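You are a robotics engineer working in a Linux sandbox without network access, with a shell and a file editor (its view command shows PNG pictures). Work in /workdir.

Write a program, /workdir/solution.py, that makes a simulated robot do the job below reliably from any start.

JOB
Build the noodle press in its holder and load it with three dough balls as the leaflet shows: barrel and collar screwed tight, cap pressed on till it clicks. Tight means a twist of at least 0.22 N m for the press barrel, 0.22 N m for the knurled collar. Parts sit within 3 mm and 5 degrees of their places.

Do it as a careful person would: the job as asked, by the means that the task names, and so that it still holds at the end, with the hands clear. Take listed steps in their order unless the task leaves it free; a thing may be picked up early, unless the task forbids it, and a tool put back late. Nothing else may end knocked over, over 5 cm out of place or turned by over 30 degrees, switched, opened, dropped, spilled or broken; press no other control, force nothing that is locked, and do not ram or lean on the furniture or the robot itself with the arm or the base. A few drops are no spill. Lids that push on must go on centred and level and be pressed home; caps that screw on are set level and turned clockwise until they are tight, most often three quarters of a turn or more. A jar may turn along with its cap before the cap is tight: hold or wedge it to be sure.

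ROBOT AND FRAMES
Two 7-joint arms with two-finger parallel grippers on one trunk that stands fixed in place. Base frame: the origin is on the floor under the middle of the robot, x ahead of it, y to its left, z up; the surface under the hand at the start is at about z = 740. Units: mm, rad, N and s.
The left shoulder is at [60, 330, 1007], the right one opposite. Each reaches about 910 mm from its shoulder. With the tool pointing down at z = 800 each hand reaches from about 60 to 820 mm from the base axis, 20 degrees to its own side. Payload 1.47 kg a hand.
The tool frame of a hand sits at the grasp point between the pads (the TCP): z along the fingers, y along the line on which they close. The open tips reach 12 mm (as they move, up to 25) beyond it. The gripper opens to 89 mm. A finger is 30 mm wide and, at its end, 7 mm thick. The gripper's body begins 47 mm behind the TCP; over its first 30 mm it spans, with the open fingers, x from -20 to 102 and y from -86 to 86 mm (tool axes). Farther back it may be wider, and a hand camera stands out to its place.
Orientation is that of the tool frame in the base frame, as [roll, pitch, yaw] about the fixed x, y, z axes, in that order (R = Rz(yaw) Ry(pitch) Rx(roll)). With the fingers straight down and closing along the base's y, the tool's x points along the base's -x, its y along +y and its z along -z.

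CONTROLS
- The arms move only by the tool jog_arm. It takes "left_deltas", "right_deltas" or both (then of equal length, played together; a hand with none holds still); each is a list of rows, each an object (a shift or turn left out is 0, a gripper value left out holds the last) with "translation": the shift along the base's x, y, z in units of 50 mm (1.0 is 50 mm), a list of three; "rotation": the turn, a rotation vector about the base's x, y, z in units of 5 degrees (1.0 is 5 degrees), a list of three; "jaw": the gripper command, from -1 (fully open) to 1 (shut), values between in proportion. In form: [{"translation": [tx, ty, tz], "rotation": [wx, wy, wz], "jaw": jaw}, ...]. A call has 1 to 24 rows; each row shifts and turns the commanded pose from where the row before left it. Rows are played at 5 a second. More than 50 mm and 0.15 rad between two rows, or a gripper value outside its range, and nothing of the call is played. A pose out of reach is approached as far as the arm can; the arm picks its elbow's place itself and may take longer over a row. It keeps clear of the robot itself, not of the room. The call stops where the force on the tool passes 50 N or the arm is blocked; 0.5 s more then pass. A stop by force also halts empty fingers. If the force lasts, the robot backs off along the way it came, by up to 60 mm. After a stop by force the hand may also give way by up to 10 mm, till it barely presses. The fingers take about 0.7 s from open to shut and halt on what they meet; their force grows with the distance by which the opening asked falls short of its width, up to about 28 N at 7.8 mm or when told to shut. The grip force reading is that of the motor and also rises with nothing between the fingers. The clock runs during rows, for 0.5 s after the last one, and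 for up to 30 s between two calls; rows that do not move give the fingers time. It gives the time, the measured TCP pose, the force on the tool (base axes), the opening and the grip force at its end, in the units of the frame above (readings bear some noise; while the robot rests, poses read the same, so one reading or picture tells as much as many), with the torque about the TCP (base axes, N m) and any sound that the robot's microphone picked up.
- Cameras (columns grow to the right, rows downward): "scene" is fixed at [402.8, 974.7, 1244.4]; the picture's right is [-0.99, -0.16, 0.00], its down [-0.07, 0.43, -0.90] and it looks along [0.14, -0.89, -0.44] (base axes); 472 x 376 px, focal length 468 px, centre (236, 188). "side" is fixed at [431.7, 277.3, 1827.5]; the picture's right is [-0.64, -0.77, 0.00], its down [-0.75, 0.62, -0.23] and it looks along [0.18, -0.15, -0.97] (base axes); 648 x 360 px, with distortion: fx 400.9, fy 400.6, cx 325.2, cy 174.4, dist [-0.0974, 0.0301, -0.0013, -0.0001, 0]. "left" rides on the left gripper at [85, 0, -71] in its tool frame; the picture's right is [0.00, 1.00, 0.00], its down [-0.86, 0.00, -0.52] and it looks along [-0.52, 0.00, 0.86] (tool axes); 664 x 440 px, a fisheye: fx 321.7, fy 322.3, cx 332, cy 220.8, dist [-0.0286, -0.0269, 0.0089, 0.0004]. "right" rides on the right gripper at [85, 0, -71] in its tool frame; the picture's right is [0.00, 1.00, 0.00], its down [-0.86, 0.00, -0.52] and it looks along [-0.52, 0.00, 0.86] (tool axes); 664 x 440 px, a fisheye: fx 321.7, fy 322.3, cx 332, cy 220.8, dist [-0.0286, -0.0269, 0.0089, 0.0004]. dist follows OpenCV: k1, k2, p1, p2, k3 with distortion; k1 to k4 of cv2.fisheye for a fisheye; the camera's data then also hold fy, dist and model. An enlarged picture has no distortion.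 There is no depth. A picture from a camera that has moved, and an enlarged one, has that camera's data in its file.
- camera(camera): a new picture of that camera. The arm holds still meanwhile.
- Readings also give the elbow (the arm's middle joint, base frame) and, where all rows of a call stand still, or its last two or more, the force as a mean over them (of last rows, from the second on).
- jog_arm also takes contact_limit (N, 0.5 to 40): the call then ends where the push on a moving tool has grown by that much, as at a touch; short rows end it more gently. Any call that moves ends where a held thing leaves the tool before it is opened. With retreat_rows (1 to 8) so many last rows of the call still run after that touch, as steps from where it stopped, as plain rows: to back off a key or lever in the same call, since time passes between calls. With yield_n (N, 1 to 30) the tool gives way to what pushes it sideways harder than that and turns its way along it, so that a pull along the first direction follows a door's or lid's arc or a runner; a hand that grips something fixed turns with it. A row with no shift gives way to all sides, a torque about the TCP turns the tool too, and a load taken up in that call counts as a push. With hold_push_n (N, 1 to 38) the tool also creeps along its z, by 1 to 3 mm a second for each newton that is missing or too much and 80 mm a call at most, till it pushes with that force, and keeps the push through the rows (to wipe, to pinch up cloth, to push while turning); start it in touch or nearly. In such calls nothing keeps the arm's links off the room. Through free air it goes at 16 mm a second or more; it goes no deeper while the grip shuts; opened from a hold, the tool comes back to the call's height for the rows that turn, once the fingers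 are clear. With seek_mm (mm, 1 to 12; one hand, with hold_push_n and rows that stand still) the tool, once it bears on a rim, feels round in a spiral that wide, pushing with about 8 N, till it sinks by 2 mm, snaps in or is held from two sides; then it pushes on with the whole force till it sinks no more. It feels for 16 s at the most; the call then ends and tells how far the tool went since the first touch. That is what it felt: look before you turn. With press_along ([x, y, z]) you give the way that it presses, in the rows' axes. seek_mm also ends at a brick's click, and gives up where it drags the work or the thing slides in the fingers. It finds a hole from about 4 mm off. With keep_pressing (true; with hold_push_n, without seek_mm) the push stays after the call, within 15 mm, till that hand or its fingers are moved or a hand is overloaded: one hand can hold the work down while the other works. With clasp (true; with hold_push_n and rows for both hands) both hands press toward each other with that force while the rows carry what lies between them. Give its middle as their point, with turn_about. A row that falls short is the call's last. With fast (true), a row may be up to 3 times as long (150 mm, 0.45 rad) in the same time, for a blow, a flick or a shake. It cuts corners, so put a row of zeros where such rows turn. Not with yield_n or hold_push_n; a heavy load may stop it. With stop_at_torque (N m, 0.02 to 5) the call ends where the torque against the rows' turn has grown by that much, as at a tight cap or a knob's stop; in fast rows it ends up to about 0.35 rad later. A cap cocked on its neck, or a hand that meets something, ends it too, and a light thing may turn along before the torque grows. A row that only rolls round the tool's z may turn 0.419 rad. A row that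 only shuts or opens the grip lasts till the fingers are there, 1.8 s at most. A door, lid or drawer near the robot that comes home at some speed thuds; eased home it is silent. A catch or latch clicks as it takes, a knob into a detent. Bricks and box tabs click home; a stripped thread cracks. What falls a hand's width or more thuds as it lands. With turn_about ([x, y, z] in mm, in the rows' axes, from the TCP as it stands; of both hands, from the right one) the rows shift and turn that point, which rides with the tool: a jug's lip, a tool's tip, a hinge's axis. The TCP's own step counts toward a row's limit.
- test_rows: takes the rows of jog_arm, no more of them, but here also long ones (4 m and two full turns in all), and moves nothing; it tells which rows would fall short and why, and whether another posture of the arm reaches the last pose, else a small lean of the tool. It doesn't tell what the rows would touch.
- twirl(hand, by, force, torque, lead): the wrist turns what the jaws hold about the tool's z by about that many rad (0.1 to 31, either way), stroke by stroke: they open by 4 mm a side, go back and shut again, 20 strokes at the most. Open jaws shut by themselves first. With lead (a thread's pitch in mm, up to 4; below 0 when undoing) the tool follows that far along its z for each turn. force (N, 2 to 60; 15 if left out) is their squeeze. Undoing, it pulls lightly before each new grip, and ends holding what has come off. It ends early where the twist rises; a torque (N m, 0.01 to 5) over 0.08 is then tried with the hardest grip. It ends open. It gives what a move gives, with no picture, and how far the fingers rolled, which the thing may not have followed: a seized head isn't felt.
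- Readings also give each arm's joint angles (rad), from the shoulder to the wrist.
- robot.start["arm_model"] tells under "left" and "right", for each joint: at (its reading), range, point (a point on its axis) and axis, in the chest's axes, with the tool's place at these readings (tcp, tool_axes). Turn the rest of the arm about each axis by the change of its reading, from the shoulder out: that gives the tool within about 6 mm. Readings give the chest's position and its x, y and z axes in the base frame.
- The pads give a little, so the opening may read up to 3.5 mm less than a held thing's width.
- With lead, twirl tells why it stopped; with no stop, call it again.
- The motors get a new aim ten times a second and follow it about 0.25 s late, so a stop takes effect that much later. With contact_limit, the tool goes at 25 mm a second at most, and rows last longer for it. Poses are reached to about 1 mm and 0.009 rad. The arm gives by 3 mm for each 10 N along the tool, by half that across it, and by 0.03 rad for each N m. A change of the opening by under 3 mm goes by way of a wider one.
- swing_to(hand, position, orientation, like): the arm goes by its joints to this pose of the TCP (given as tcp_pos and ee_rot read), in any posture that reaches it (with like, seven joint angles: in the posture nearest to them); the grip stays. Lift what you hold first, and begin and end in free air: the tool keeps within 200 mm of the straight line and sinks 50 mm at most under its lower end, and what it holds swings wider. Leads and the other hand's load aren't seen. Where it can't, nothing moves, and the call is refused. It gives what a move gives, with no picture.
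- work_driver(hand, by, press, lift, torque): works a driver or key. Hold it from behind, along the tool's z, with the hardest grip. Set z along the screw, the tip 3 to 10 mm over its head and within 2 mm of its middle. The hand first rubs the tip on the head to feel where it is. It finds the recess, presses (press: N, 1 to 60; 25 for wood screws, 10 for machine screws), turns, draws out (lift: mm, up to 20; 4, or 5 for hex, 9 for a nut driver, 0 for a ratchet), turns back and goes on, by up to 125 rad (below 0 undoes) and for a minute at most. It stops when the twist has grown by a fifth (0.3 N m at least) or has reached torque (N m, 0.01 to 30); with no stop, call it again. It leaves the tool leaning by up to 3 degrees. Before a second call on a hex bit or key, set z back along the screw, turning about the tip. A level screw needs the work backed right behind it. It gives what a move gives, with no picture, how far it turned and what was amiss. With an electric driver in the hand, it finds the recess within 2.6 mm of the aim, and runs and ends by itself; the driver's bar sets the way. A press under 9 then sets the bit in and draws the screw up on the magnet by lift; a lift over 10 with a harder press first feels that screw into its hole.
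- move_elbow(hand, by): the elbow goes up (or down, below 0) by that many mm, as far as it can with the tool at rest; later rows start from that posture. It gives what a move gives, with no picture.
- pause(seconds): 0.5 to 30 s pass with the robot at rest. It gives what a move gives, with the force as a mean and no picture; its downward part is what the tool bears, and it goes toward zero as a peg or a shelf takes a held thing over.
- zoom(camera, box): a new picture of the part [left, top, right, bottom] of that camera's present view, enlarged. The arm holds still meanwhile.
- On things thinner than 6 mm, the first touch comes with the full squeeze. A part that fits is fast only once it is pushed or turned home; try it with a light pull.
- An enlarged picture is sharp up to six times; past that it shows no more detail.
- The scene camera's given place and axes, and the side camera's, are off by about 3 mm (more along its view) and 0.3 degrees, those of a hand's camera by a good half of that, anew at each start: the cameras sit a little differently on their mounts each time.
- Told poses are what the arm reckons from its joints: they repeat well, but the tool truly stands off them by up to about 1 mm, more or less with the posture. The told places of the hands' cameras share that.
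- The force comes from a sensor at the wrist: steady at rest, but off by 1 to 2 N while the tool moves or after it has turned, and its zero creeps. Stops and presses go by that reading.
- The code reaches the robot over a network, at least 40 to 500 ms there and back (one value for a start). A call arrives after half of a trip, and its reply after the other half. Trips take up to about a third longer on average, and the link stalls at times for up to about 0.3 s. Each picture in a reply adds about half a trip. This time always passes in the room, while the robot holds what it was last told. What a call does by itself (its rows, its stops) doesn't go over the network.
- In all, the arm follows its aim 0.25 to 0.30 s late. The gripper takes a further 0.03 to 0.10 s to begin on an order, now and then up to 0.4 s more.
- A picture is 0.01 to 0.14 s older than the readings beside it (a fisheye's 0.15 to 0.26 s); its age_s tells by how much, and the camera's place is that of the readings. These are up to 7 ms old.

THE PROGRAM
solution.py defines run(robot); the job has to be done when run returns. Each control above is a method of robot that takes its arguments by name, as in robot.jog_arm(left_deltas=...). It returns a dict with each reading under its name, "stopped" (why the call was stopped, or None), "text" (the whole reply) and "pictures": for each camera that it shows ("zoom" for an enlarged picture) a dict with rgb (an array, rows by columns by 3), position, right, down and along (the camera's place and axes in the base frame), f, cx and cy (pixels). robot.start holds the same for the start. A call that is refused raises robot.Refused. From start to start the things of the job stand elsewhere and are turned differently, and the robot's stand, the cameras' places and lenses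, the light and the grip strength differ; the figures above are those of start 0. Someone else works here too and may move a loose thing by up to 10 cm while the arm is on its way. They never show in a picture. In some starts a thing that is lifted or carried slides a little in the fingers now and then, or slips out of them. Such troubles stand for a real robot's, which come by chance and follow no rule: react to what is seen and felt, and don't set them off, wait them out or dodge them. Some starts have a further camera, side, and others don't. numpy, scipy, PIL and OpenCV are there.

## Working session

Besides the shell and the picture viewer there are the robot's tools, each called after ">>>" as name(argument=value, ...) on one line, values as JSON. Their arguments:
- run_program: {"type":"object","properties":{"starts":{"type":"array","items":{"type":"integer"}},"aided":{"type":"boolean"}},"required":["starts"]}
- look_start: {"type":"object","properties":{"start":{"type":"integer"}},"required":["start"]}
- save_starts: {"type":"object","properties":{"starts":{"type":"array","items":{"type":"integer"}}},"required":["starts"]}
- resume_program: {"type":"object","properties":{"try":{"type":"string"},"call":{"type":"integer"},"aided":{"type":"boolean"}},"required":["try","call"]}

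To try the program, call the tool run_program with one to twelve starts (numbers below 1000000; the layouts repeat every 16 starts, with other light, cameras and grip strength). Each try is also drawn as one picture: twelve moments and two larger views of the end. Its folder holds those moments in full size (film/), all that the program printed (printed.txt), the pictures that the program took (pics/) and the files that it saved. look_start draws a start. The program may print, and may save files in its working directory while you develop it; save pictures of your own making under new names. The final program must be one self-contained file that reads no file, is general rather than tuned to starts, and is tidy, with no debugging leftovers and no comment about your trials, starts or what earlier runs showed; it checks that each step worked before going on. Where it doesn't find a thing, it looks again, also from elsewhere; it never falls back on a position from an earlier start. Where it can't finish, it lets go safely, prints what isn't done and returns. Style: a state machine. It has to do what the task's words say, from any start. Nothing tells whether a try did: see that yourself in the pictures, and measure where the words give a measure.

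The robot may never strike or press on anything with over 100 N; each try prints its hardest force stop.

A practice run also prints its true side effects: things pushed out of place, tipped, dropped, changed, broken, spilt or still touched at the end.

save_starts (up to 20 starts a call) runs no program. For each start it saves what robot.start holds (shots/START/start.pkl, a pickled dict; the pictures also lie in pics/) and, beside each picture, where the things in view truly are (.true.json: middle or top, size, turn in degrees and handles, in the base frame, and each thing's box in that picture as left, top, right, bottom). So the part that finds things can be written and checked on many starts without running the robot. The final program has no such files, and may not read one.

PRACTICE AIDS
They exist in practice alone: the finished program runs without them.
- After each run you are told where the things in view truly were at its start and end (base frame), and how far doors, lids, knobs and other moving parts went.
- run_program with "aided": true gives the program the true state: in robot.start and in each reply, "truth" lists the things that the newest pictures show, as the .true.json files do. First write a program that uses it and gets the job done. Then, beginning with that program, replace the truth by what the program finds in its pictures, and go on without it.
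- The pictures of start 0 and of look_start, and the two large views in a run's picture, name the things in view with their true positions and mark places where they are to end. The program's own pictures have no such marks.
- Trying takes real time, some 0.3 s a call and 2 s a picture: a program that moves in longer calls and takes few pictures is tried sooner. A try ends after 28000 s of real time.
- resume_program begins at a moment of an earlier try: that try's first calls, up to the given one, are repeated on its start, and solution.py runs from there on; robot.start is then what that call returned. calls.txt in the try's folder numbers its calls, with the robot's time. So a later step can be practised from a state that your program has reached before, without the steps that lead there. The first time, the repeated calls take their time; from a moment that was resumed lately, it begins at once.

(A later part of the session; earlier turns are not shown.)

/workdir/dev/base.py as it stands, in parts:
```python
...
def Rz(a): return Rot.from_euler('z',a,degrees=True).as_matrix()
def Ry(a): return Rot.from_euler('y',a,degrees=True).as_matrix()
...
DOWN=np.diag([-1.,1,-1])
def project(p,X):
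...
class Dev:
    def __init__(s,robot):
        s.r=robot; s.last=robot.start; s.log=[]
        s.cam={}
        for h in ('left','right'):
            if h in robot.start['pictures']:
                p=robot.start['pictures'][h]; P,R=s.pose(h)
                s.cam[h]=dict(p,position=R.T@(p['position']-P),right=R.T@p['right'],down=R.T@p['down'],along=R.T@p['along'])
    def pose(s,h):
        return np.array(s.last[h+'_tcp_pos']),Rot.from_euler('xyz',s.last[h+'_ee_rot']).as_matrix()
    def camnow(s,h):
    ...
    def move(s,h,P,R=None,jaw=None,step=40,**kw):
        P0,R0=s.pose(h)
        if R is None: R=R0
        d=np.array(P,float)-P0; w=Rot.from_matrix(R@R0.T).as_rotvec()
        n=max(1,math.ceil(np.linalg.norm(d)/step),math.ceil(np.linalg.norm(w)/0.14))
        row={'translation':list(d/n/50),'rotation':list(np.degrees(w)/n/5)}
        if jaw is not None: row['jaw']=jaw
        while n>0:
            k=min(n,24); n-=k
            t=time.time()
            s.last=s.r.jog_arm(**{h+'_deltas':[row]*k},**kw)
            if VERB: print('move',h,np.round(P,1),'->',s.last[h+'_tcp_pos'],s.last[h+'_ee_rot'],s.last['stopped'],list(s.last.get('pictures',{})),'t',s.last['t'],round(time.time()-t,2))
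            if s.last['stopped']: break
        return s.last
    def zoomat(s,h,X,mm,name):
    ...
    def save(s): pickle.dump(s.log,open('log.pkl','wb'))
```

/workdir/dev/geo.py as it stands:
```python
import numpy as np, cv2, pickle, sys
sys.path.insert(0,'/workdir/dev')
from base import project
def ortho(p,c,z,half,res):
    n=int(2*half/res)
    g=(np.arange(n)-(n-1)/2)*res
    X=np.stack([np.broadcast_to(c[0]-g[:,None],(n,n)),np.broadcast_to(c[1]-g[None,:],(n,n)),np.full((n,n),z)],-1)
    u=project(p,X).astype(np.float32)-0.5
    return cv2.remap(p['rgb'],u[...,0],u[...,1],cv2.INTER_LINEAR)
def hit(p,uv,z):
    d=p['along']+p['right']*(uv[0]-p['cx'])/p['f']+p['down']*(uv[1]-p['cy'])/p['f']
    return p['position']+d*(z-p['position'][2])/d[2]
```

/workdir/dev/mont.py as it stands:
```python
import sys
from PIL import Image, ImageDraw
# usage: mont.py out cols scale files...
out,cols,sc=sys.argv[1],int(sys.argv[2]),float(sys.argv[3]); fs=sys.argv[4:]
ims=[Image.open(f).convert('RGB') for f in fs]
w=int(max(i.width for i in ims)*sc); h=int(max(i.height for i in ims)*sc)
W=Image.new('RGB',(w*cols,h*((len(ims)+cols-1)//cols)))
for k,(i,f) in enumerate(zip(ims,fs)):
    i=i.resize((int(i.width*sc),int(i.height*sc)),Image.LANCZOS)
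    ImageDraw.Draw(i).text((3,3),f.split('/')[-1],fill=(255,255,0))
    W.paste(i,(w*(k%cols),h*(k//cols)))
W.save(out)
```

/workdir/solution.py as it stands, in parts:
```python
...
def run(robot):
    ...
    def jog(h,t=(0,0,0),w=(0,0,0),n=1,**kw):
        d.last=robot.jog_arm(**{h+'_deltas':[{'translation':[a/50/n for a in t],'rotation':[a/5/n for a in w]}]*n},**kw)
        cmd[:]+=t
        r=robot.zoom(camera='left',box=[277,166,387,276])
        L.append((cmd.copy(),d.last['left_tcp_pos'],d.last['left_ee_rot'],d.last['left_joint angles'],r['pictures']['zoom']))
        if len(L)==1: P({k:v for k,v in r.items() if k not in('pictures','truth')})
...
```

```bash
cd /workdir/runs/006_start1; cut -c1-600 out.txt; python3 - <<'EOF'
import sys; sys.path.insert(0,'/workdir/dev')
from geo import *
L=pickle.load(open('log.pkl','rb'))
np.set_printoptions(precision=2,suppress=True)
g0=cv2.cvtColor(L[0][4]['rgb'],cv2.COLOR_RGB2GRAY).astype(np.float32)
T=g0[260:470,230:440]
for c,P,E,J,p in L:
    g=cv2.cvtColor(p['rgb'],cv2.COLOR_RGB2GRAY).astype(np.float32)
    m=cv2.matchTemplate(g,T,cv2.TM_CCOEFF_NORMED); y,x=np.unravel_index(m.argmax(),m.shape)
    dx=(m[y,x-1]-m[y,x+1])/2/(m[y,x-1]-2*m[y,x]+m[y,x+1]); dy=(m[y-1,x]-m[y+1,x])/2/(m[y-1,x]-2*m[y,x]+m[y+1,x])
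    uv=(x+dx+105,y+dy+105)
    a=hit(p,uv,754); q=dict(L[0][4]); q['position']=q['position']+c; b=hit(q,uv,754)
    if c is L[0][0]: a0=a
    print(c,np.array(P)-L[0][1],'told err',(a-a0)[:2],'cmd err',(b-a0)[:2],np.round((np.array(J)-L[0][3])/0.001534).astype(int))
EOF
```

```text
{'stopped': None, 'text': '5.91 times; it has an f, cx and cy of its own', '5.91 times; it has an f, cx and cy of its own': ''}
{'stopped': None, 'text': 'taken', 'taken': ''}
[0. 0. 0.] [0. 0. 0.] told err [0. 0.] cmd err [0. 0.] [0 0 0 0 0 0 0]
[0. 0. 0.] [0.  0.  0.1] told err [ 0.11 -0.09] cmd err [-0.05 -0.01] [ 0  0  0 -1  0  0  0]
[0.3 0.  0. ] [0.  0.  0.1] told err [ 0.13 -0.08] cmd err [ 0.27 -0.  ] [ 0  0  0 -1  0  0  0]
[0.6 0.  0. ] [0.5 0.6 0.4] told err [ 0.29 -0.03] cmd err [-0.25 -0.66] [ 0  2 -1 -2  0  0 -1]
[0.9 0.  0. ] [0.4 0.6 0.4] told err [ 0.32 -0.01] cmd err [ 0.08 -0.62] [ 0  2 -1 -2  0  0 -1]
[1.2 0.  0. ] [ 1.3 -0.3  0.3] told err [ 0.23 -0.21] cmd err [-0.13  0.16] [ 1  5 -1 -3  1 -1 -1]
[1.5 0.  0. ] [ 1.2 -0.3  0.3] told err [ 0.11 -0.12] cmd err [0.05 0.17] [ 1  5 -1 -3  1 -1 -1]
[1.8 0.  0. ] [2.1 0.4 0.2] told err [ 0.31 -0.05] cmd err [-0.41 -0.48] [ 1  6 -3 -5  2 -1 -2]
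[1.5 0.  0. ] [2.1 0.3 0.3] told err [ 0.33 -0.03] cmd err [-0.72 -0.44] [ 1  6 -3 -5  1 -1 -2]
[1.2 0.  0. ] [ 1.2 -0.1  0.3] told err [ 0.23 -0.16] cmd err [-0.24  0.22] [ 1  5 -1 -3  1 -1 -1]
[0.9 0.  0. ] [ 1.2 -0.1  0.3] told err [ 0.22 -0.09] cmd err [-0.54  0.17] [ 1  5 -1 -3  1 -1 -1]
[0.6 0.  0. ] [0.6 0.7 0.4] told err [ 0.18 -0.25] cmd err [-0.38 -0.58] [ 0  2 -1 -2  0  0 -1]
[0.3 0.  0. ] [0.5 0.7 0.4] told err [ 0.4  -0.37] cmd err [-0.54 -0.6 ] [ 0  2 -1 -2  0  0 -1]
[-0.  0.  0.] [-0.2 -0.1  0.4] told err [ 0.01 -0.02] cmd err [-0.13  0.04] [ 0  0  0 -1  0  0  0]
[-0.   0.3  0. ] [-0.2 -0.1  0.4] told err [ 0.14 -0.  ] cmd err [-0.08  0.35] [ 0  0  0 -1  0  0  0]
[-0.   0.6  0. ] [-0.1  1.4  0.1] told err [ 0.4  -0.07] cmd err [-0.2  -0.76] [-1  0 -1 -1 -1  0 -2]
[-0.   0.9  0. ] [-0.1  1.3  0.1] told err [ 0.47 -0.06] cmd err [-0.24 -0.44] [-1  0 -1 -1 -1  0 -2]
[-0.   1.2  0. ] [-0.1  1.3  0.1] told err [ 0.47 -0.06] cmd err [-0.23 -0.14] [-1  0 -1 -1 -1  0 -2]
[-0.   1.5  0. ] [-0.1  1.3  0.1] told err [ 0.47 -0.05] cmd err [-0.24  0.17] [-1  0 -1 -1 -1  0 -2]
[-0.   1.8  0. ] [-0.1  1.3  0.1] told err [ 0.47 -0.06] cmd err [-0.24  0.46] [-1  0 -1 -1 -1  0 -2]
[-0.   1.5  0. ] [-0.1  1.3  0.1] told err [ 0.47 -0.06] cmd err [-0.24  0.16] [-1  0 -1 -1 -1  0 -2]
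[-0.   1.2  0. ] [-0.1  1.3  0.1] told err [ 0.46 -0.05] cmd err [-0.25 -0.14] [-1  0 -1 -1 -1  0 -2]
[-0.   0.9  0. ] [-0.1  1.3  0.1] told err [ 0.47 -0.05] cmd err [-0.24 -0.44] [-1  0 -1 -1 -1  0 -2]
[-0.   0.6  0. ] [-0.1  1.3  0.1] told err [ 0.47 -0.06] cmd err [-0.24 -0.74] [-1  0 -1 -1 -1  0 -2]
[-0.   0.3  0. ] [0.7 0.7 0.2] told err [0.29 0.16] cmd err [-0.8  -0.26] [ 0  2 -1 -2  0  0 -1]
[-0. -0.  0.] [-0.1 -0.1  0.4] told err [0.08 0.03] cmd err [-0.17  0.04] [ 0  0  0 -1  0  0  0]
[-0. -0. 20.] [-0.2  0.5 20.1] told err [ 0.9  -0.28] cmd err [ 0.29 -0.55] [ -3 -32   9 -20   0  50   3]
[-0. -0.  0.] [-0.5  0.3  0.3] told err [0.07 0.23] cmd err [ 0.08 -0.28] [ 1  0 -1 -1  0  1  0]
[20. -0.  0.] [19.7  0.5  0. ] told err [11.34 -0.54] cmd err [11.69 -1.08] [ 13  51 -17 -41  17 -12 -20]
[ 0. -0.  0.] [0.1 0.5 0.1] told err [-0.85  0.36] cmd err [-1.1  -0.14] [ 1  0 -3  0 -1 -1  0]
[ 0. 20.  0.] [-0.5 20.1 -0.2] told err [0.26 0.62] cmd err [0.35 0.35] [-20 -10 -25   5 -17   3 -29]
[0. 0. 0.] [ 0.3 -0.3 -0.1] told err [-0.06 -0.24] cmd err [-0.03  0.03] [ 2  2 -1 -1 -1 -1  3]
[  0. -20.   0.] [  0.1 -20.3  -0.7] told err [ 0.1  -0.84] cmd err [ 0.5  -0.38] [23 16 19 -8 16 -6 31]
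[0. 0. 0.] [-0.1  0.1 -0.1] told err [0.01 0.55] cmd err [-0.02  0.25] [ 2  0 -3  0 -1 -1  0]
[  0.   0. -20.] [  0.1  -0.1 -20. ] told err [0.03 0.42] cmd err [-0.03 -0.06] [  7  38 -14  16   1 -52  -3]
[0. 0. 0.] [ 0.1  0.3 -0.2] told err [ 0.33 -0.04] cmd err [-0.3  -0.24] [ 3  1 -3  0 -1 -3  1]
```

```bash
cd /workdir && cat > dev/mech.py <<'EOF'
def tip(w): return 12+math.sqrt(55**2-(35.465-(88.8-w)/2)**2)-42.04
def jw(w): return 1-2*w/88.8
class M(Dev):
    def __init__(s,robot):
        s.r=robot; s.last=robot.start; s.log=[]; s.cam={}; s.out=open('out.txt','w')
        s.last=robot.pause(seconds=0.5)
        for h in ('left','right'):
            p=robot.camera(camera=h)['pictures'][h]; P,R=s.pose(h)
            s.cam[h]=dict(p,position=R.T@(p['position']-P),right=R.T@p['right'],down=R.T@p['down'],along=R.T@p['along'])
        s.scene=robot.camera(camera='scene')['pictures']['scene']
    def P(s,*a): print(*a,file=s.out,flush=True)
    def rep(s,h,tag):
        r=s.last
        extra=[l for l in r['text'].split('\n') if not l.startswith(('left_','right_','chest','t:')) and 'allow a turn' not in l]
        s.P(tag,r['t'],r[h+'_tcp_pos'],'yaw',round(math.degrees(r[h+'_ee_rot'][2])%360-180,1),'F',r[h+'_contact_force'],'M',r[h+'_moment'],'w',r[h+'_opening'],r[h+'_gripper_force'],[e[:200].replace('the force on the tool changed by as much as was asked; the commanded pose now lies on the row\'s line, as far along as the tool got','touch') for e in extra])
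    def settle(s,h,P,R):
        s.move(h,P,R)
        for i in range(3):
            if np.linalg.norm((s.pose(h)[0]-P)[:2])<0.5: break
            s.move(h,P,R)
    def jaw(s,h,w):
        s.last=s.r.jog_arm(**{h+'_deltas':[{'jaw':jw(w)},{}]})
    def rel(s,h,t,step=10,**kw):
        n=max(1,min(24,math.ceil(np.linalg.norm(t)/step)))
        s.last=s.r.jog_arm(**{h+'_deltas':[{'translation':[a/50/n for a in t]}]*n},**kw)
    def up(s,h,z):
        s.rel(h,[0,0,max(0,z-s.pose(h)[0][2])],25)
    def pick(s,h,xy,tipz,w,yaw,zs,R=None):
        R=Rz(yaw)@DOWN if R is None else R
        s.up(h,zs); s.move(h,[*xy,zs],R,jaw=jw(min(88,w+16)))
        s.move(h,[*xy,tipz+tip(w)+35],R); s.settle(h,[*xy,tipz+tip(w)],R); s.jaw(h,0); s.rep(h,'grip'); s.up(h,zs); s.rep(h,'lift')
        return tipz+tip(w)-740
    def shot(s,X,name,mm=120):
        c=s.scene;u=project(c,X); half=mm/2/np.linalg.norm(np.array(X)-c['position'])*c['f']
        r=s.r.zoom(camera='scene',box=[int(u[0]-half*1.25),int(u[1]-half),int(u[0]+half*1.25),int(u[1]+half)])
        Image.fromarray(r['pictures']['zoom']['rgb']).save(name+'.png')
        r=s.r.camera(camera='scene')
        s.P(name,[(t['name'][-6:],t['centre'],t['yaw'],t['tilt'],t['foot_top_z']) for t in r['truth'] if math.hypot(t['centre'][0]-X[0],t['centre'][1]-X[1])<40])
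    def place(s,h,xy,zfoot,dz,yaw,zs,name,lead=25):
        R=Rz(yaw)@DOWN
        s.move(h,[*xy,zs],R); s.zoomat(h,[*xy,zs-40],130,name+'_hover')
        s.settle(h,[*xy,zfoot+dz+lead],R); s.rep(h,'above'); s.zoomat(h,[*xy,zfoot+lead],90,name+'_near')
        s.rel(h,[0,0,-lead-12],2.5,contact_limit=6); s.rep(h,'down'); s.P('   foot at',s.pose(h)[0][2]-dz)
    def letgo(s,h,w,zs,name,X):
        s.jaw(h,min(88,w+14)); s.rel(h,[0,0,70],15); s.jaw(h,88); s.zoomat(h,X,90,name+'_done'); s.up(h,zs); s.shot(X,name+'_s')
EOF
cat dev/base.py dev/mech.py > solution.py; cat >> solution.py <<'EOF'
def run(robot):
    d=M(robot); H=(595.5,21.3)
    d.move('right',[350,-300,1050])
    h='left'
    dz=d.pick(h,(535,164),754,56,14,930); d.place(h,H,754,dz,0,930,'ring'); d.letgo(h,56,930,'ring',[*H,780])
    dz=d.pick(h,(395,282),747,39,0,930); d.place(h,H,783,dz,0,930,'die',15); d.letgo(h,39,930,'die',[*H,790])
    dz=d.pick(h,(551,291),741,57,0,930); d.place(h,H,776,dz,0,930,'seal',30); d.letgo(h,57,930,'seal',[*H,785])
    dz=d.pick(h,(409,52),815,56,0,1000); d.place(h,H,785,dz,0,1000,'barrel',25); d.shot([*H,790],'barrel_s0')
    d.last=robot.jog_arm(left_deltas=[{}]*3,hold_push_n=8); d.rep(h,'push')
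    for i in range(3):
        d.last=robot.twirl(hand=h,by=6.3,force=25,torque=0.35,lead=2); d.rep(h,'twirl'); d.shot([*H,790],f'barrel_s{i+1}')
    d.save()
EOF
```

```text
(no output)
```

>>> run_program(starts=[1], aided=true)

```text
start 1: the program ran to its end; ended at 184 s after 87 calls; force stops 0; side effects: none; picture: runs/007_start1/film.png
truly, at the start (base frame, mm): six-sided die ring middle [535.0, 164.0, 757.0], turned -76.0 degrees; seven-hole die middle [395.0, 282.0, 747.0], turned -122.0 degrees; rubber seal middle [551.0, 291.0, 742.0], turned 99.0 degrees; dark handle yoke middle [731.0, 168.0, 749.0], turned -95.0 degrees; stiff dough ball middle [508.0, 2.0, 754.0], turned 19.0 degrees; stiff dough ball middle [574.0, -108.0, 754.0], turned -49.0 degrees; stiff dough ball middle [600.0, -236.0, 754.0], turned 168.0 degrees; plunger peg middle [460.0, -71.0, 792.0], turned -15.0 degrees; pale plunger bar middle [715.0, -173.0, 748.0], turned -91.0 degrees; press barrel middle [409.0, 52.0, 803.0], turned -15.0 degrees; knurled collar middle [415.0, -150.0, 747.0], turned 91.0 degrees; plunger cap middle [590.0, -316.0, 750.0], turned 12.0 degrees
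truly, at the end (base frame, mm): six-sided die ring middle [595.0, 20.0, 771.0], turned -92.0 degrees; seven-hole die middle [595.0, 20.0, 789.0], turned -124.0 degrees; rubber seal middle [596.0, 21.0, 776.0], turned 97.0 degrees; dark handle yoke middle [731.0, 168.0, 749.0], turned -95.0 degrees; stiff dough ball middle [508.0, 2.0, 754.0], turned 19.0 degrees; stiff dough ball middle [574.0, -108.0, 754.0], turned -49.0 degrees; stiff dough ball middle [600.0, -236.0, 754.0], turned 168.0 degrees; plunger peg middle [460.0, -71.0, 792.0], turned -15.0 degrees; pale plunger bar middle [715.0, -173.0, 748.0], turned -91.0 degrees; press barrel middle [595.0, 20.0, 843.0], turned -15.0 degrees; knurled collar middle [415.0, -150.0, 747.0], turned 91.0 degrees; plunger cap middle [590.0, -316.0, 750.0], turned 12.0 degrees; press leaflet middle [899.0, 5.0, 873.0], turned -90.0 degrees; purple lined steaming tray middle [580.0, -495.0, 765.0], turned -96.0 degrees
```

```bash
cd /workdir/runs/007_start1; cut -c1-500 out.txt; python3 ../../dev/mont.py ../../pics/m1.png 4 0.6 ring_hover.png ring_near.png ring_done.png ring_s.png die_hover.png die_near.png die_done.png die_s.png seal_hover.png seal_near.png seal_done.png seal_s.png barrel_hover.png barrel_near.png barrel_s0.png barrel_s3.png
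```

```text
grip 9.8 [534.9, 164.1, 776.2] yaw 14.3 F [0.3, 1.4, 1.5] M [-0.04, 0.05, -0.01] w 56.1 25.7 []
lift 11.9 [533.8, 164.8, 929.3] yaw 14.4 F [-0.1, 0.3, -4.0] M [-0.05, -0.03, 0.03] w 56.1 25.6 []
above 19.1 [595.9, 21.6, 814.9] yaw 0.3 F [0.0, -0.1, -3.6] M [0.02, 0.01, 0.0] w 56.1 25.8 []
down 22.0 [595.3, 20.9, 798.4] yaw 0.2 F [-1.3, 0.1, -3.0] M [-0.07, 0.05, -0.01] w 56.1 25.7 ['stopped in row 9 (left hand): touch']
   foot at 762.8500225334416
ring_s [('e ring', [595.0, 20.0, 771.0], -90.0, 0, [754.0, 789.0])]
grip 38.0 [396.0, 281.6, 770.7] yaw 0.1 F [-0.4, 0.0, 0.4] M [-0.02, -0.01, -0.01] w 37.7 26.1 []
lift 40.2 [395.6, 281.9, 930.8] yaw 0.1 F [0.1, 0.3, -1.3] M [-0.03, 0.0, 0.0] w 37.7 25.8 []
above 44.6 [595.2, 21.0, 828.3] yaw -0.0 F [-0.3, 0.2, -1.4] M [0.0, -0.06, -0.01] w 37.7 26.2 []
down 47.6 [595.8, 21.6, 813.0] yaw 0.1 F [0.2, -0.1, 0.1] M [-0.04, 0.05, 0.01] w 37.7 25.4 ['stopped in row 10 (left hand): touch']
   foot at 782.0642575317394
die_s [('e ring', [594.0, 20.0, 771.0], -90.0, 0, [754.0, 789.0]), ('le die', [594.0, 21.0, 789.0], -121.0, 0, [782.0, 796.0])]
grip 63.5 [551.5, 290.4, 761.9] yaw -0.1 F [0.3, -0.1, 0.3] M [-0.01, 0.03, 0.0] w 56.4 25.6 []
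lift 65.5 [550.9, 290.1, 930.0] yaw -0.1 F [0.5, 0.0, -0.3] M [-0.01, 0.06, 0.0] w 56.4 25.9 []
above 69.5 [595.7, 21.5, 828.4] yaw -0.1 F [0.4, -0.2, 0.4] M [0.01, 0.05, 0.0] w 56.4 25.6 []
down 73.6 [595.4, 21.6, 795.2] yaw -0.1 F [-0.2, 0.1, 0.3] M [0.01, 0.01, -0.01] w 56.4 25.4 ['stopped in row 15 (left hand): touch']
   foot at 772.8375606123601
seal_s [('e ring', [595.0, 20.0, 771.0], -90.0, 0, [754.0, 789.0]), ('le die', [594.0, 21.0, 789.0], -121.0, 0, [782.0, 796.0]), ('r seal', [595.0, 21.0, 776.0], 99.0, 0, [774.0, 779.0])]
grip 86.9 [408.6, 52.3, 836.4] yaw 0.2 F [-0.1, 0.3, 0.1] M [-0.01, 0.0, -0.02] w 55.8 25.9 []
lift 89.0 [408.5, 52.5, 999.4] yaw 0.2 F [0.5, 0.3, -2.9] M [-0.06, 0.07, 0.0] w 55.8 26.1 []
above 93.0 [595.8, 21.5, 907.9] yaw -0.3 F [-0.1, 0.0, -2.5] M [-0.01, -0.01, -0.01] w 55.8 25.6 []
down 96.6 [596.1, 20.6, 884.6] yaw -0.4 F [-1.8, -0.3, -1.9] M [-0.07, 0.07, -0.03] w 55.1 25.7 ['stopped in row 12 (left hand): touch']
   foot at 788.0500225334416
barrel_s0 [('e ring', [595.0, 20.0, 772.0], -89.0, 1, [754.0, 790.0]), ('le die', [596.0, 20.0, 789.0], -121.0, 1, [782.0, 797.0]), ('r seal', [596.0, 20.0, 777.0], 100.0, 1, [774.0, 780.0]), ('barrel', [597.0, 20.0, 852.0], -14.0, 1, [788.0, 916.0])]
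push 98.4 [596.6, 20.5, 884.3] yaw -0.4 F [-3.9, 1.2, 6.6] M [0.07, 0.08, -0.04] w 55.1 25.7 []
twirl 126.4 [594.7, 21.2, 880.7] yaw -1.4 F [0.0, 0.1, 0.0] M [-0.02, 0.0, -0.01] w 70.0 0.1 ['fingers rolled: 6.301', 'strokes: 3']
barrel_s1 [('e ring', [595.0, 20.0, 771.0], -92.0, 0, [754.0, 789.0]), ('le die', [595.0, 20.0, 789.0], -124.0, 0, [782.0, 796.0]), ('r seal', [595.0, 20.0, 776.0], 97.0, 0, [774.0, 779.0]), ('barrel', [595.0, 20.0, 849.0], -14.0, 0, [785.0, 912.0])]
twirl 155.2 [594.7, 21.2, 878.7] yaw -2.8 F [0.2, 0.0, 0.2] M [0.0, 0.02, -0.01] w 69.7 0.1 ['fingers rolled: 6.301', 'strokes: 3']
barrel_s2 [('e ring', [595.0, 20.0, 771.0], -92.0, 0, [754.0, 789.0]), ('le die', [595.0, 20.0, 789.0], -124.0, 0, [782.0, 796.0]), ('r seal', [596.0, 20.0, 776.0], 97.0, 0, [774.0, 779.0]), ('barrel', [595.0, 20.0, 846.0], -15.0, 0, [782.0, 909.0])]
twirl 183.5 [595.0, 20.9, 876.3] yaw -3.9 F [0.2, 0.5, -0.2] M [-0.07, 0.02, -0.01] w 69.7 0.2 ['fingers rolled: 6.301', 'strokes: 3']
barrel_s3 [('e ring', [595.0, 20.0, 771.0], -92.0, 0, [754.0, 789.0]), ('le die', [595.0, 20.0, 789.0], -124.0, 0, [782.0, 796.0]), ('r seal', [596.0, 21.0, 776.0], 97.0, 0, [774.0, 779.0]), ('barrel', [595.0, 20.0, 843.0], -15.0, 0, [779.0, 906.0])]
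```

View /workdir/pics/m1.png

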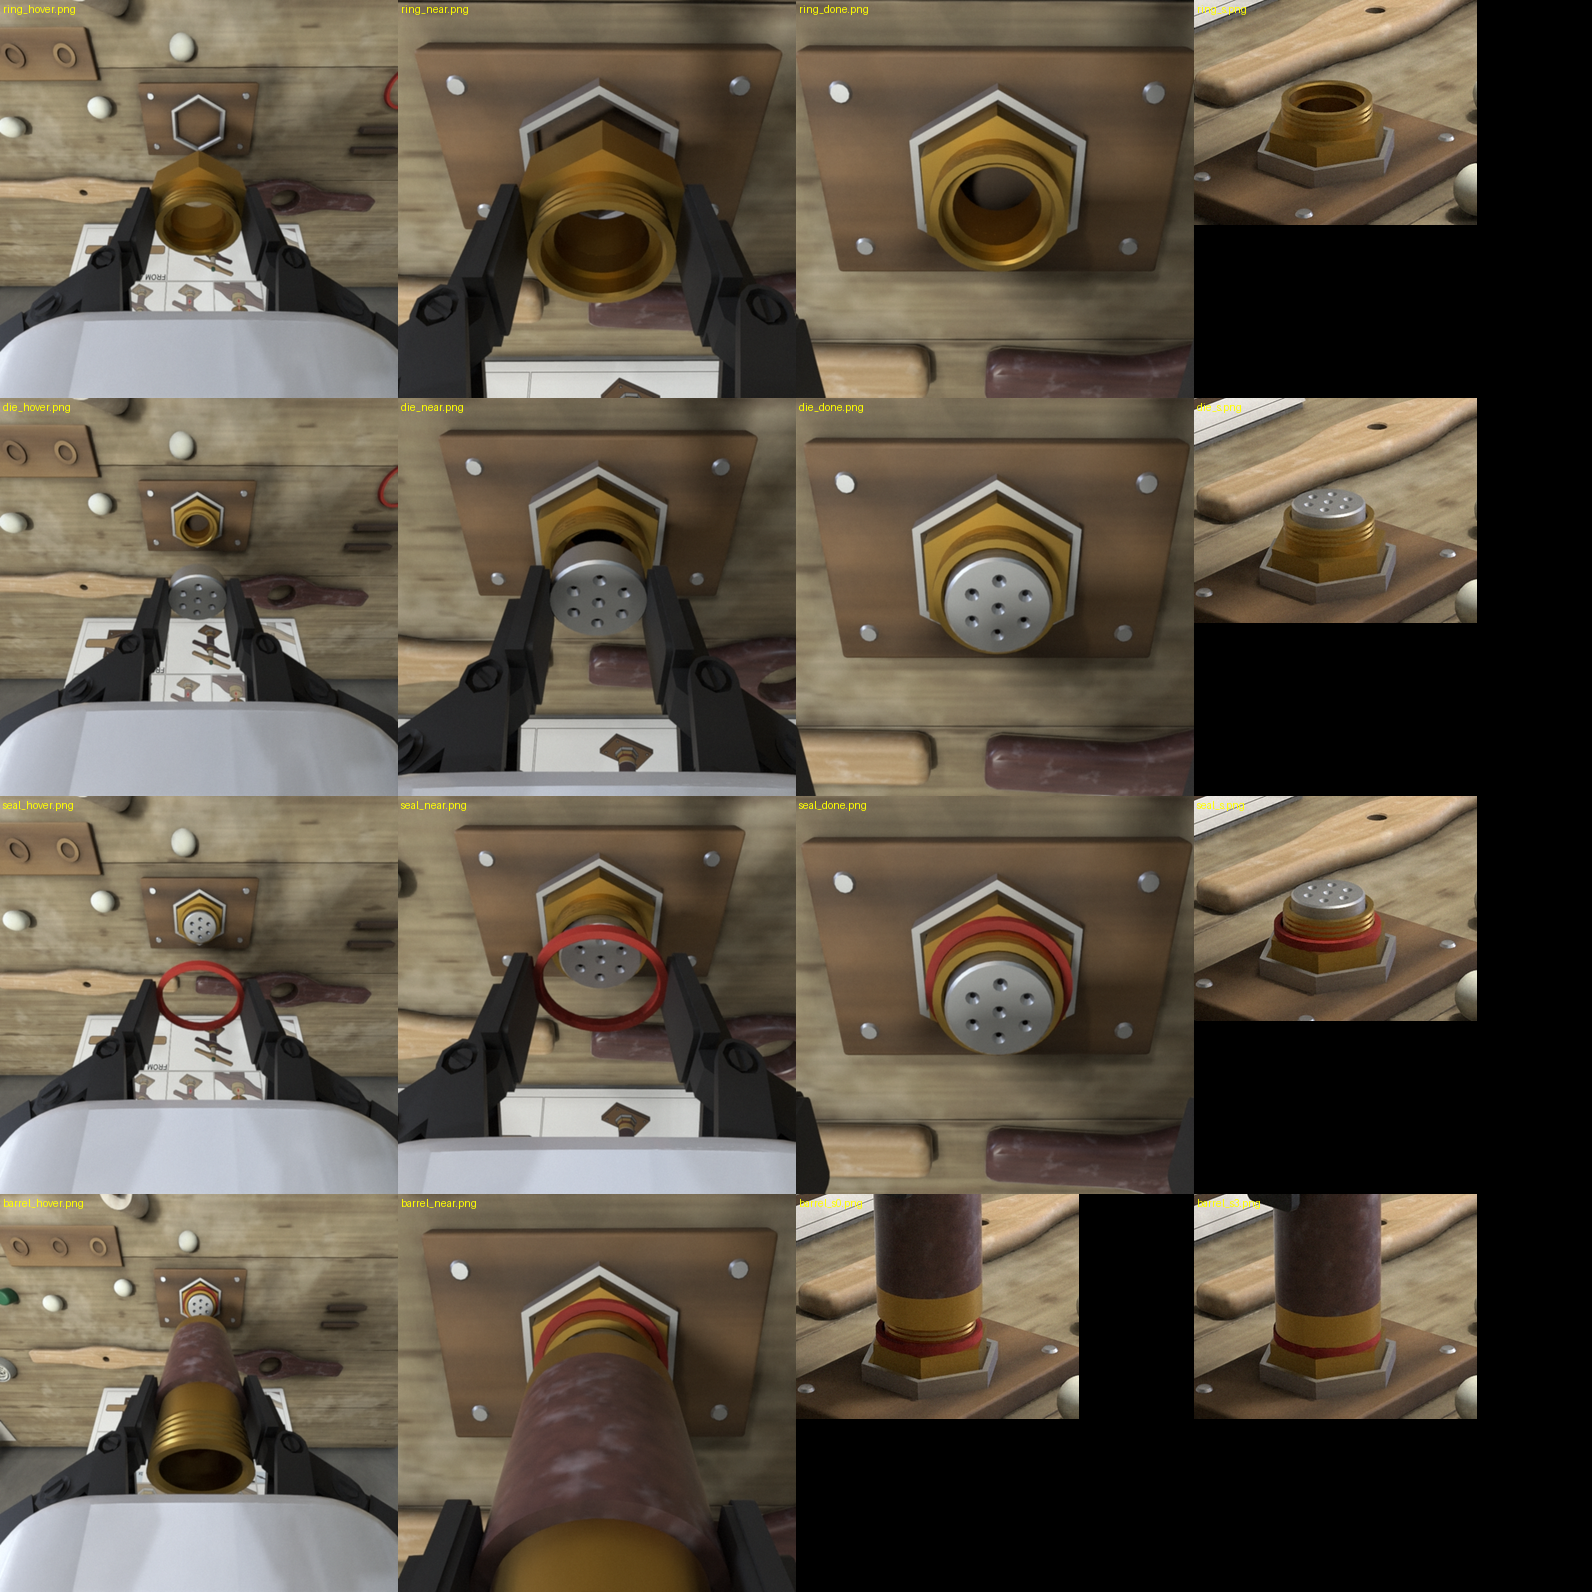

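```bash
cd /workdir && cat dev/base.py dev/mech.py > solution.py; cat >> solution.py <<'EOF'
def run(robot):
    d=M(robot); H=(595.0,20.7)
    h='left'
    d.last=robot.twirl(hand=h,by=6.3,force=25,torque=0.35,lead=3); d.rep(h,'twirl'); d.shot([*H,790],f'barrel_s4')
    d.P(d.last['left_joint angles'])
    d.move(h,d.pose(h)[0],Rz(60)@DOWN); d.jaw(h,0); d.rep(h,'regrip')
    for i in range(8):
        d.last=robot.jog_arm(left_deltas=[{'rotation':[0,0,-0.2]}]*2+[{}]*3); d.rep(h,'turn')
        if abs(d.last['left_moment'][2])>0.45: break
    d.letgo(h,56,1000,'barrel',[*H,890])
    dz=d.pick(h,(731,168),741.5,72,85,980); d.place(h,H,876,dz,90,980,'yoke',42); d.letgo(h,72,1000,'yoke',[*H,890])
    d.move(h,[350,300,1050],DOWN)
    h='right'
    dz=d.pick(h,(415,-150),742,58,0,980); d.place(h,H,900,dz,0,980,'collar',22); d.shot([*H,890],'collar_s0')
    d.last=robot.jog_arm(right_deltas=[{}]*3,hold_push_n=8); d.rep(h,'push')
    for i in range(5):
        d.last=robot.twirl(hand=h,by=6.3,force=25,torque=0.35,lead=3); d.rep(h,'twirl'); d.shot([*H,890],f'collar_s{i+1}')
    d.letgo(h,58,1000,'collar',[*H,890])
    d.save()
EOF
```

```text
(no output)
```

>>> resume_program(try="007_start1", call=87, aided=true)

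```text
start 1: the program ran to its end; ended at 392 s after 79 calls; force stops 0; side effects: none; picture: runs/008_start1/film.png
truly, at the start (base frame, mm): six-sided die ring middle [535.0, 164.0, 757.0], turned -76.0 degrees; seven-hole die middle [395.0, 282.0, 747.0], turned -122.0 degrees; rubber seal middle [551.0, 291.0, 742.0], turned 99.0 degrees; dark handle yoke middle [731.0, 168.0, 749.0], turned -95.0 degrees; stiff dough ball middle [508.0, 2.0, 754.0], turned 19.0 degrees; stiff dough ball middle [574.0, -108.0, 754.0], turned -49.0 degrees; stiff dough ball middle [600.0, -236.0, 754.0], turned 168.0 degrees; plunger peg middle [460.0, -71.0, 792.0], turned -15.0 degrees; pale plunger bar middle [715.0, -173.0, 748.0], turned -91.0 degrees; press barrel middle [409.0, 52.0, 803.0], turned -15.0 degrees; knurled collar middle [415.0, -150.0, 747.0], turned 91.0 degrees; plunger cap middle [590.0, -316.0, 750.0], turned 12.0 degrees
truly, at the end (base frame, mm): six-sided die ring middle [595.0, 20.0, 771.0], turned -89.0 degrees; seven-hole die middle [595.0, 20.0, 789.0], turned -121.0 degrees; rubber seal middle [596.0, 20.0, 776.0], turned 100.0 degrees; dark handle yoke middle [595.0, 19.0, 880.0], turned -88.0 degrees; stiff dough ball middle [508.0, 2.0, 754.0], turned 19.0 degrees; stiff dough ball middle [574.0, -108.0, 754.0], turned -49.0 degrees; stiff dough ball middle [600.0, -236.0, 754.0], turned 168.0 degrees; plunger peg middle [460.0, -71.0, 792.0], turned -15.0 degrees; pale plunger bar middle [715.0, -173.0, 748.0], turned -91.0 degrees; press barrel middle [595.0, 20.0, 842.0], turned -24.0 degrees; knurled collar middle [595.0, 20.0, 896.0], turned 82.0 degrees; plunger cap middle [590.0, -316.0, 750.0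], turned 12.0 degrees; press leaflet middle [899.0, 5.0, 873.0], turned -90.0 degrees
```

```bash
cd /workdir/runs/008*; sed "s/('e ring.*'r seal'[^)]*)//" out.txt | cut -c1-420
```

```text
twirl 206.2 [595.3, 21.1, 876.0] yaw 163.8 F [-0.2, 0.2, 1.1] M [-0.06, -0.07, 0.1] w 69.4 0.0 ['fingers rolled: 0.035', 'strokes: 2', 'stopped: the twist at the wrist rose to the torque asked for']
barrel_s4 [, ('barrel', [595.0, 20.0, 842.0], -23.0, 0, [779.0, 906.0])]
[0.464, 0.585, 0.077, 1.497, -0.049, 1.061, 0.271]
regrip 211.2 [595.2, 20.9, 876.3] yaw 60.3 F [0.1, 0.1, 0.4] M [-0.04, -0.01, 0.06] w 55.8 25.8 []
turn 212.8 [595.2, 20.9, 876.3] yaw 58.3 F [0.0, 0.2, 0.3] M [-0.04, -0.01, 0.12] w 55.8 25.9 []
turn 214.5 [595.4, 21.1, 876.3] yaw 56.4 F [0.7, 0.5, 0.5] M [-0.04, -0.03, 0.19] w 55.8 26.1 []
turn 216.2 [594.9, 20.5, 876.4] yaw 54.5 F [-1.2, -1.0, 0.9] M [-0.08, -0.02, 0.15] w 55.1 25.2 []
turn 217.8 [595.3, 21.1, 876.4] yaw 52.9 F [-0.3, -0.9, 0.3] M [-0.03, -0.07, 0.38] w 54.7 24.6 []
turn 219.5 [595.8, 21.7, 876.5] yaw 51.3 F [1.8, 1.5, 0.7] M [-0.07, -0.01, 0.66] w 55.1 24.6 []
barrel_s [, ('barrel', [595.0, 20.0, 842.0], -26.0, 0, [779.0, 906.0])]
grip 236.8 [730.2, 168.6, 758.5] yaw 85.0 F [-0.4, -0.1, 1.1] M [-0.09, -0.06, 0.06] w 72.1 25.8 []
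lift 239.4 [729.2, 169.1, 973.1] yaw 85.0 F [0.0, 0.2, -0.5] M [-0.04, -0.04, 0.06] w 72.1 26.0 ['left hand out of reach, approached as far as the arm can: row 9 (row 9: the arm is stretched; short by 7.0 mm and 0.0 rad)']
above 243.0 [594.7, 20.4, 936.6] yaw 89.7 F [-0.3, 0.5, -0.4] M [-0.12, -0.08, 0.07] w 72.1 26.4 []
down 248.5 [595.1, 20.4, 889.5] yaw 89.7 F [-0.4, -0.1, 0.1] M [0.06, 0.04, -0.01] w 72.1 25.2 ['stopped in row 22 (left hand): touch']
   foot at 870.1600900690071
yoke_s [, ('e yoke', [595.0, 19.0, 880.0], -90.0, 0, [871.0, 889.0]), ('barrel', [595.0, 20.0, 842.0], -26.0, 0, [779.0, 906.0])]
grip 265.9 [414.8, -150.1, 764.1] yaw -0.0 F [0.6, 0.4, 0.0] M [-0.03, 0.05, 0.0] w 58.1 25.6 []
lift 268.4 [415.1, -150.0, 979.8] yaw -0.0 F [0.6, -0.4, -1.7] M [0.08, 0.09, -0.01] w 58.1 26.2 []
above 275.0 [595.1, 20.4, 946.2] yaw 0.3 F [0.4, -0.2, -1.3] M [0.04, 0.05, -0.01] w 58.1 25.7 []
down 278.1 [595.6, 20.3, 929.3] yaw 0.3 F [-0.4, -1.1, -0.9] M [-0.01, 0.0, -0.01] w 58.1 25.6 ['stopped in row 10 (right hand): touch']
   foot at 906.1306671103791
collar_s0 [, ('e yoke', [595.0, 19.0, 880.0], -90.0, 0, [871.0, 889.0]), ('barrel', [595.0, 20.0, 842.0], -26.0, 0, [779.0, 906.0]), ('collar', [596.0, 21.0, 912.0], 92.0, 1, [905.0, 920.0])]
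push 279.8 [595.8, 20.3, 929.0] yaw 0.2 F [-2.7, -2.7, 7.0] M [-0.18, 0.05, -0.05] w 58.1 25.9 []
twirl 299.1 [596.7, 19.7, 919.3] yaw 179.4 F [0.0, -0.4, -1.2] M [0.05, 0.01, 0.01] w 72.4 0.1 ['fingers rolled: 6.301', 'strokes: 3']
collar_s1 [, ('e yoke', [595.0, 20.0, 880.0], -90.0, 0, [871.0, 889.0]), ('barrel', [595.0, 20.0, 842.0], -26.0, 0, [779.0, 906.0]), ('collar', [595.0, 20.0, 902.0], 91.0, 0, [895.0, 909.0])]
twirl 328.8 [595.1, 19.1, 917.0] yaw 178.2 F [0.0, -0.4, -0.9] M [0.05, 0.01, 0.0] w 72.4 0.1 ['fingers rolled: 6.301', 'strokes: 4']
collar_s2 [, ('e yoke', [595.0, 20.0, 880.0], -90.0, 0, [871.0, 889.0]), ('barrel', [595.0, 20.0, 842.0], -26.0, 0, [779.0, 906.0]), ('collar', [595.0, 20.0, 899.0], 89.0, 0, [892.0, 906.0])]
twirl 359.5 [595.1, 19.3, 914.4] yaw 176.8 F [0.8, -0.2, -1.0] M [0.02, 0.13, 0.0] w 72.4 0.1 ['fingers rolled: 6.301', 'strokes: 4']
collar_s3 [, ('e yoke', [595.0, 20.0, 880.0], -90.0, 0, [871.0, 889.0]), ('barrel', [595.0, 20.0, 842.0], -26.0, 0, [779.0, 906.0]), ('collar', [595.0, 20.0, 896.0], 88.0, 0, [889.0, 903.0])]
twirl 372.3 [595.1, 19.3, 914.6] yaw 164.1 F [0.3, -0.6, -1.2] M [0.09, 0.05, 0.0] w 72.4 0.1 ['fingers rolled: 0.035', 'strokes: 2', 'stopped: the twist at the wrist rose to the torque asked for']
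collar_s4 [, ('e yoke', [595.0, 20.0, 880.0], -87.0, 0, [871.0, 889.0]), ('barrel', [595.0, 20.0, 842.0], -23.0, 0, [779.0, 906.0]), ('collar', [595.0, 20.0, 896.0], 86.0, 0, [889.0, 903.0])]
twirl 384.6 [594.7, 19.4, 914.4] yaw 156.4 F [0.3, -0.2, -0.7] M [0.01, 0.07, 0.0] w 70.7 0.1 ['fingers rolled: 0.017', 'strokes: 2', 'stopped: the twist at the wrist rose to the torque asked for']
collar_s5 [, ('e yoke', [595.0, 19.0, 880.0], -88.0, 0, [871.0, 889.0]), ('barrel', [595.0, 20.0, 842.0], -24.0, 0, [779.0, 906.0]), ('collar', [595.0, 20.0, 896.0], 82.0, 0, [889.0, 903.0])]
collar_s [, ('e yoke', [595.0, 19.0, 880.0], -88.0, 0, [871.0, 889.0]), ('barrel', [595.0, 20.0, 842.0], -24.0, 0, [779.0, 906.0]), ('collar', [595.0, 20.0, 896.0], 82.0, 0, [889.0, 903.0])]
```

```bash
cd /workdir && tail -1 runs/008*/calls.txt; cat dev/base.py dev/mech.py > solution.py; cat >> solution.py <<'EOF'
def run(robot):
    d=M(robot); H=(595.0,19.7)
    h='right'
    d.move(h,[500,-200,1000],Rz(90)@DOWN) if False else None
    d.P(d.last['right_joint angles'],d.last['text'][-400:])
    d.last=robot.swing_to(hand=h,position=[500,-200,1020],orientation=[math.pi,0,math.pi],like=[0.63,-0.126,-0.122,2.005,-0.017,1.26,-2.627])
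    def ball(xy,yaw,tilt,off,name):
        R=Rz(yaw)@Ry(-tilt)@DOWN; off=np.array(off,float)
        G=np.array([*xy,754])-R@off; A=G-R[:,2]*70
        d.move(h,[A[0],A[1],980],R,jaw=jw(44)); d.move(h,A,R,step=25); d.settle(h,G,R); d.jaw(h,22); d.rep(h,'grip')
        d.move(h,A,R,step=20); d.up(h,980)
        T=np.array([*H,906+(6 if tilt==0 else 14)])-R@off
        d.move(h,[T[0],T[1],980],R); d.settle(h,T,R); d.zoomat(h,[*H,906],90,name+'_near'); d.jaw(h,40); d.rep(h,'drop'); d.up(h,980)
        d.shot([*H,890],name+'_s')
    ball((600,-236),0,0,(0,0,20),'b1')
    ball((574,-108),50,40,(6,0,17),'b2')
    ball((508,2),10,17,(3,0,16),'b3')
    R=Rz(30)@Ry(-20)@DOWN
    d.move(h,np.array([*H,1080])-R@d.cam[h]['position']-[15,10,0],R,jaw=-1); d.rep(h,'peek'); d.zoomat(h,[*H,900],70,'peek')
    d.move(h,[500,-50,1020],DOWN)
    dz=d.pick(h,(460,-71),790,36,0,1020); d.place(h,H,876,dz,0,1020,'peg',42); d.letgo(h,36,1030,'peg',[*H,950])
    d.move(h,[560,-200,1030],Rz(-90)@DOWN); d.move(h,[715,-173,930])
    dz=d.pick(h,(715,-173),741.5,52,-91,930); d.move(h,[600,-260,1030]);d.place(h,H,951,dz,-90,1030,'bar',42); d.letgo(h,52,1030,'bar',[*H,960])
    d.move(h,[560,-250,1030],DOWN)
    dz=d.pick(h,(590,-316),745,26,0,1040); d.place(h,H,967,dz,0,1040,'cap',25); d.shot([*H,970],'cap_s0')
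    for f in (8,15,22,30):
        d.last=robot.jog_arm(right_deltas=[{}]*5,hold_push_n=f); d.rep(h,'push'); d.shot([*H,970],f'cap_s{f}')
    d.letgo(h,26,1040,'cap',[*H,980])
    d.save()
EOF
```

```text
166 391.6 s camera
```

>>> resume_program(try="008_start1", call=166, aided=true)

```text
start 1: the program ran to its end; ended at 563 s after 138 calls; force stops 0; side effects: none; picture: runs/009_start1/film.png
truly, at the start (base frame, mm): six-sided die ring middle [535.0, 164.0, 757.0], turned -76.0 degrees; seven-hole die middle [395.0, 282.0, 747.0], turned -122.0 degrees; rubber seal middle [551.0, 291.0, 742.0], turned 99.0 degrees; dark handle yoke middle [731.0, 168.0, 749.0], turned -95.0 degrees; stiff dough ball middle [508.0, 2.0, 754.0], turned 19.0 degrees; stiff dough ball middle [574.0, -108.0, 754.0], turned -49.0 degrees; stiff dough ball middle [600.0, -236.0, 754.0], turned 168.0 degrees; plunger peg middle [460.0, -71.0, 792.0], turned -15.0 degrees; pale plunger bar middle [715.0, -173.0, 748.0], turned -91.0 degrees; press barrel middle [409.0, 52.0, 803.0], turned -15.0 degrees; knurled collar middle [415.0, -150.0, 747.0], turned 91.0 degrees; plunger cap middle [590.0, -316.0, 750.0], turned 12.0 degrees
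truly, at the end (base frame, mm): six-sided die ring middle [595.0, 20.0, 771.0], turned -89.0 degrees; rubber seal middle [596.0, 20.0, 776.0], turned 100.0 degrees; dark handle yoke middle [595.0, 20.0, 880.0], turned -88.0 degrees; stiff dough ball middle [600.0, 19.0, 862.0], turned 148.0 degrees; stiff dough ball middle [590.0, 20.0, 836.0], turned -79.0 degrees; stiff dough ball middle [600.0, 20.0, 810.0], turned 167.0 degrees; plunger peg middle [593.0, 18.0, 928.0], turned -12.0 degrees; pale plunger bar middle [593.0, 17.0, 959.0], turned -85.0 degrees; press barrel middle [595.0, 20.0, 842.0], turned -24.0 degrees; knurled collar middle [595.0, 20.0, 896.0], turned 82.0 degrees; plunger cap middle [591.0, 16.0, 979.0], turned 19.0 degrees; press leaflet middle [899.0, 5.0, 873.0], turned -90.0 degrees
```

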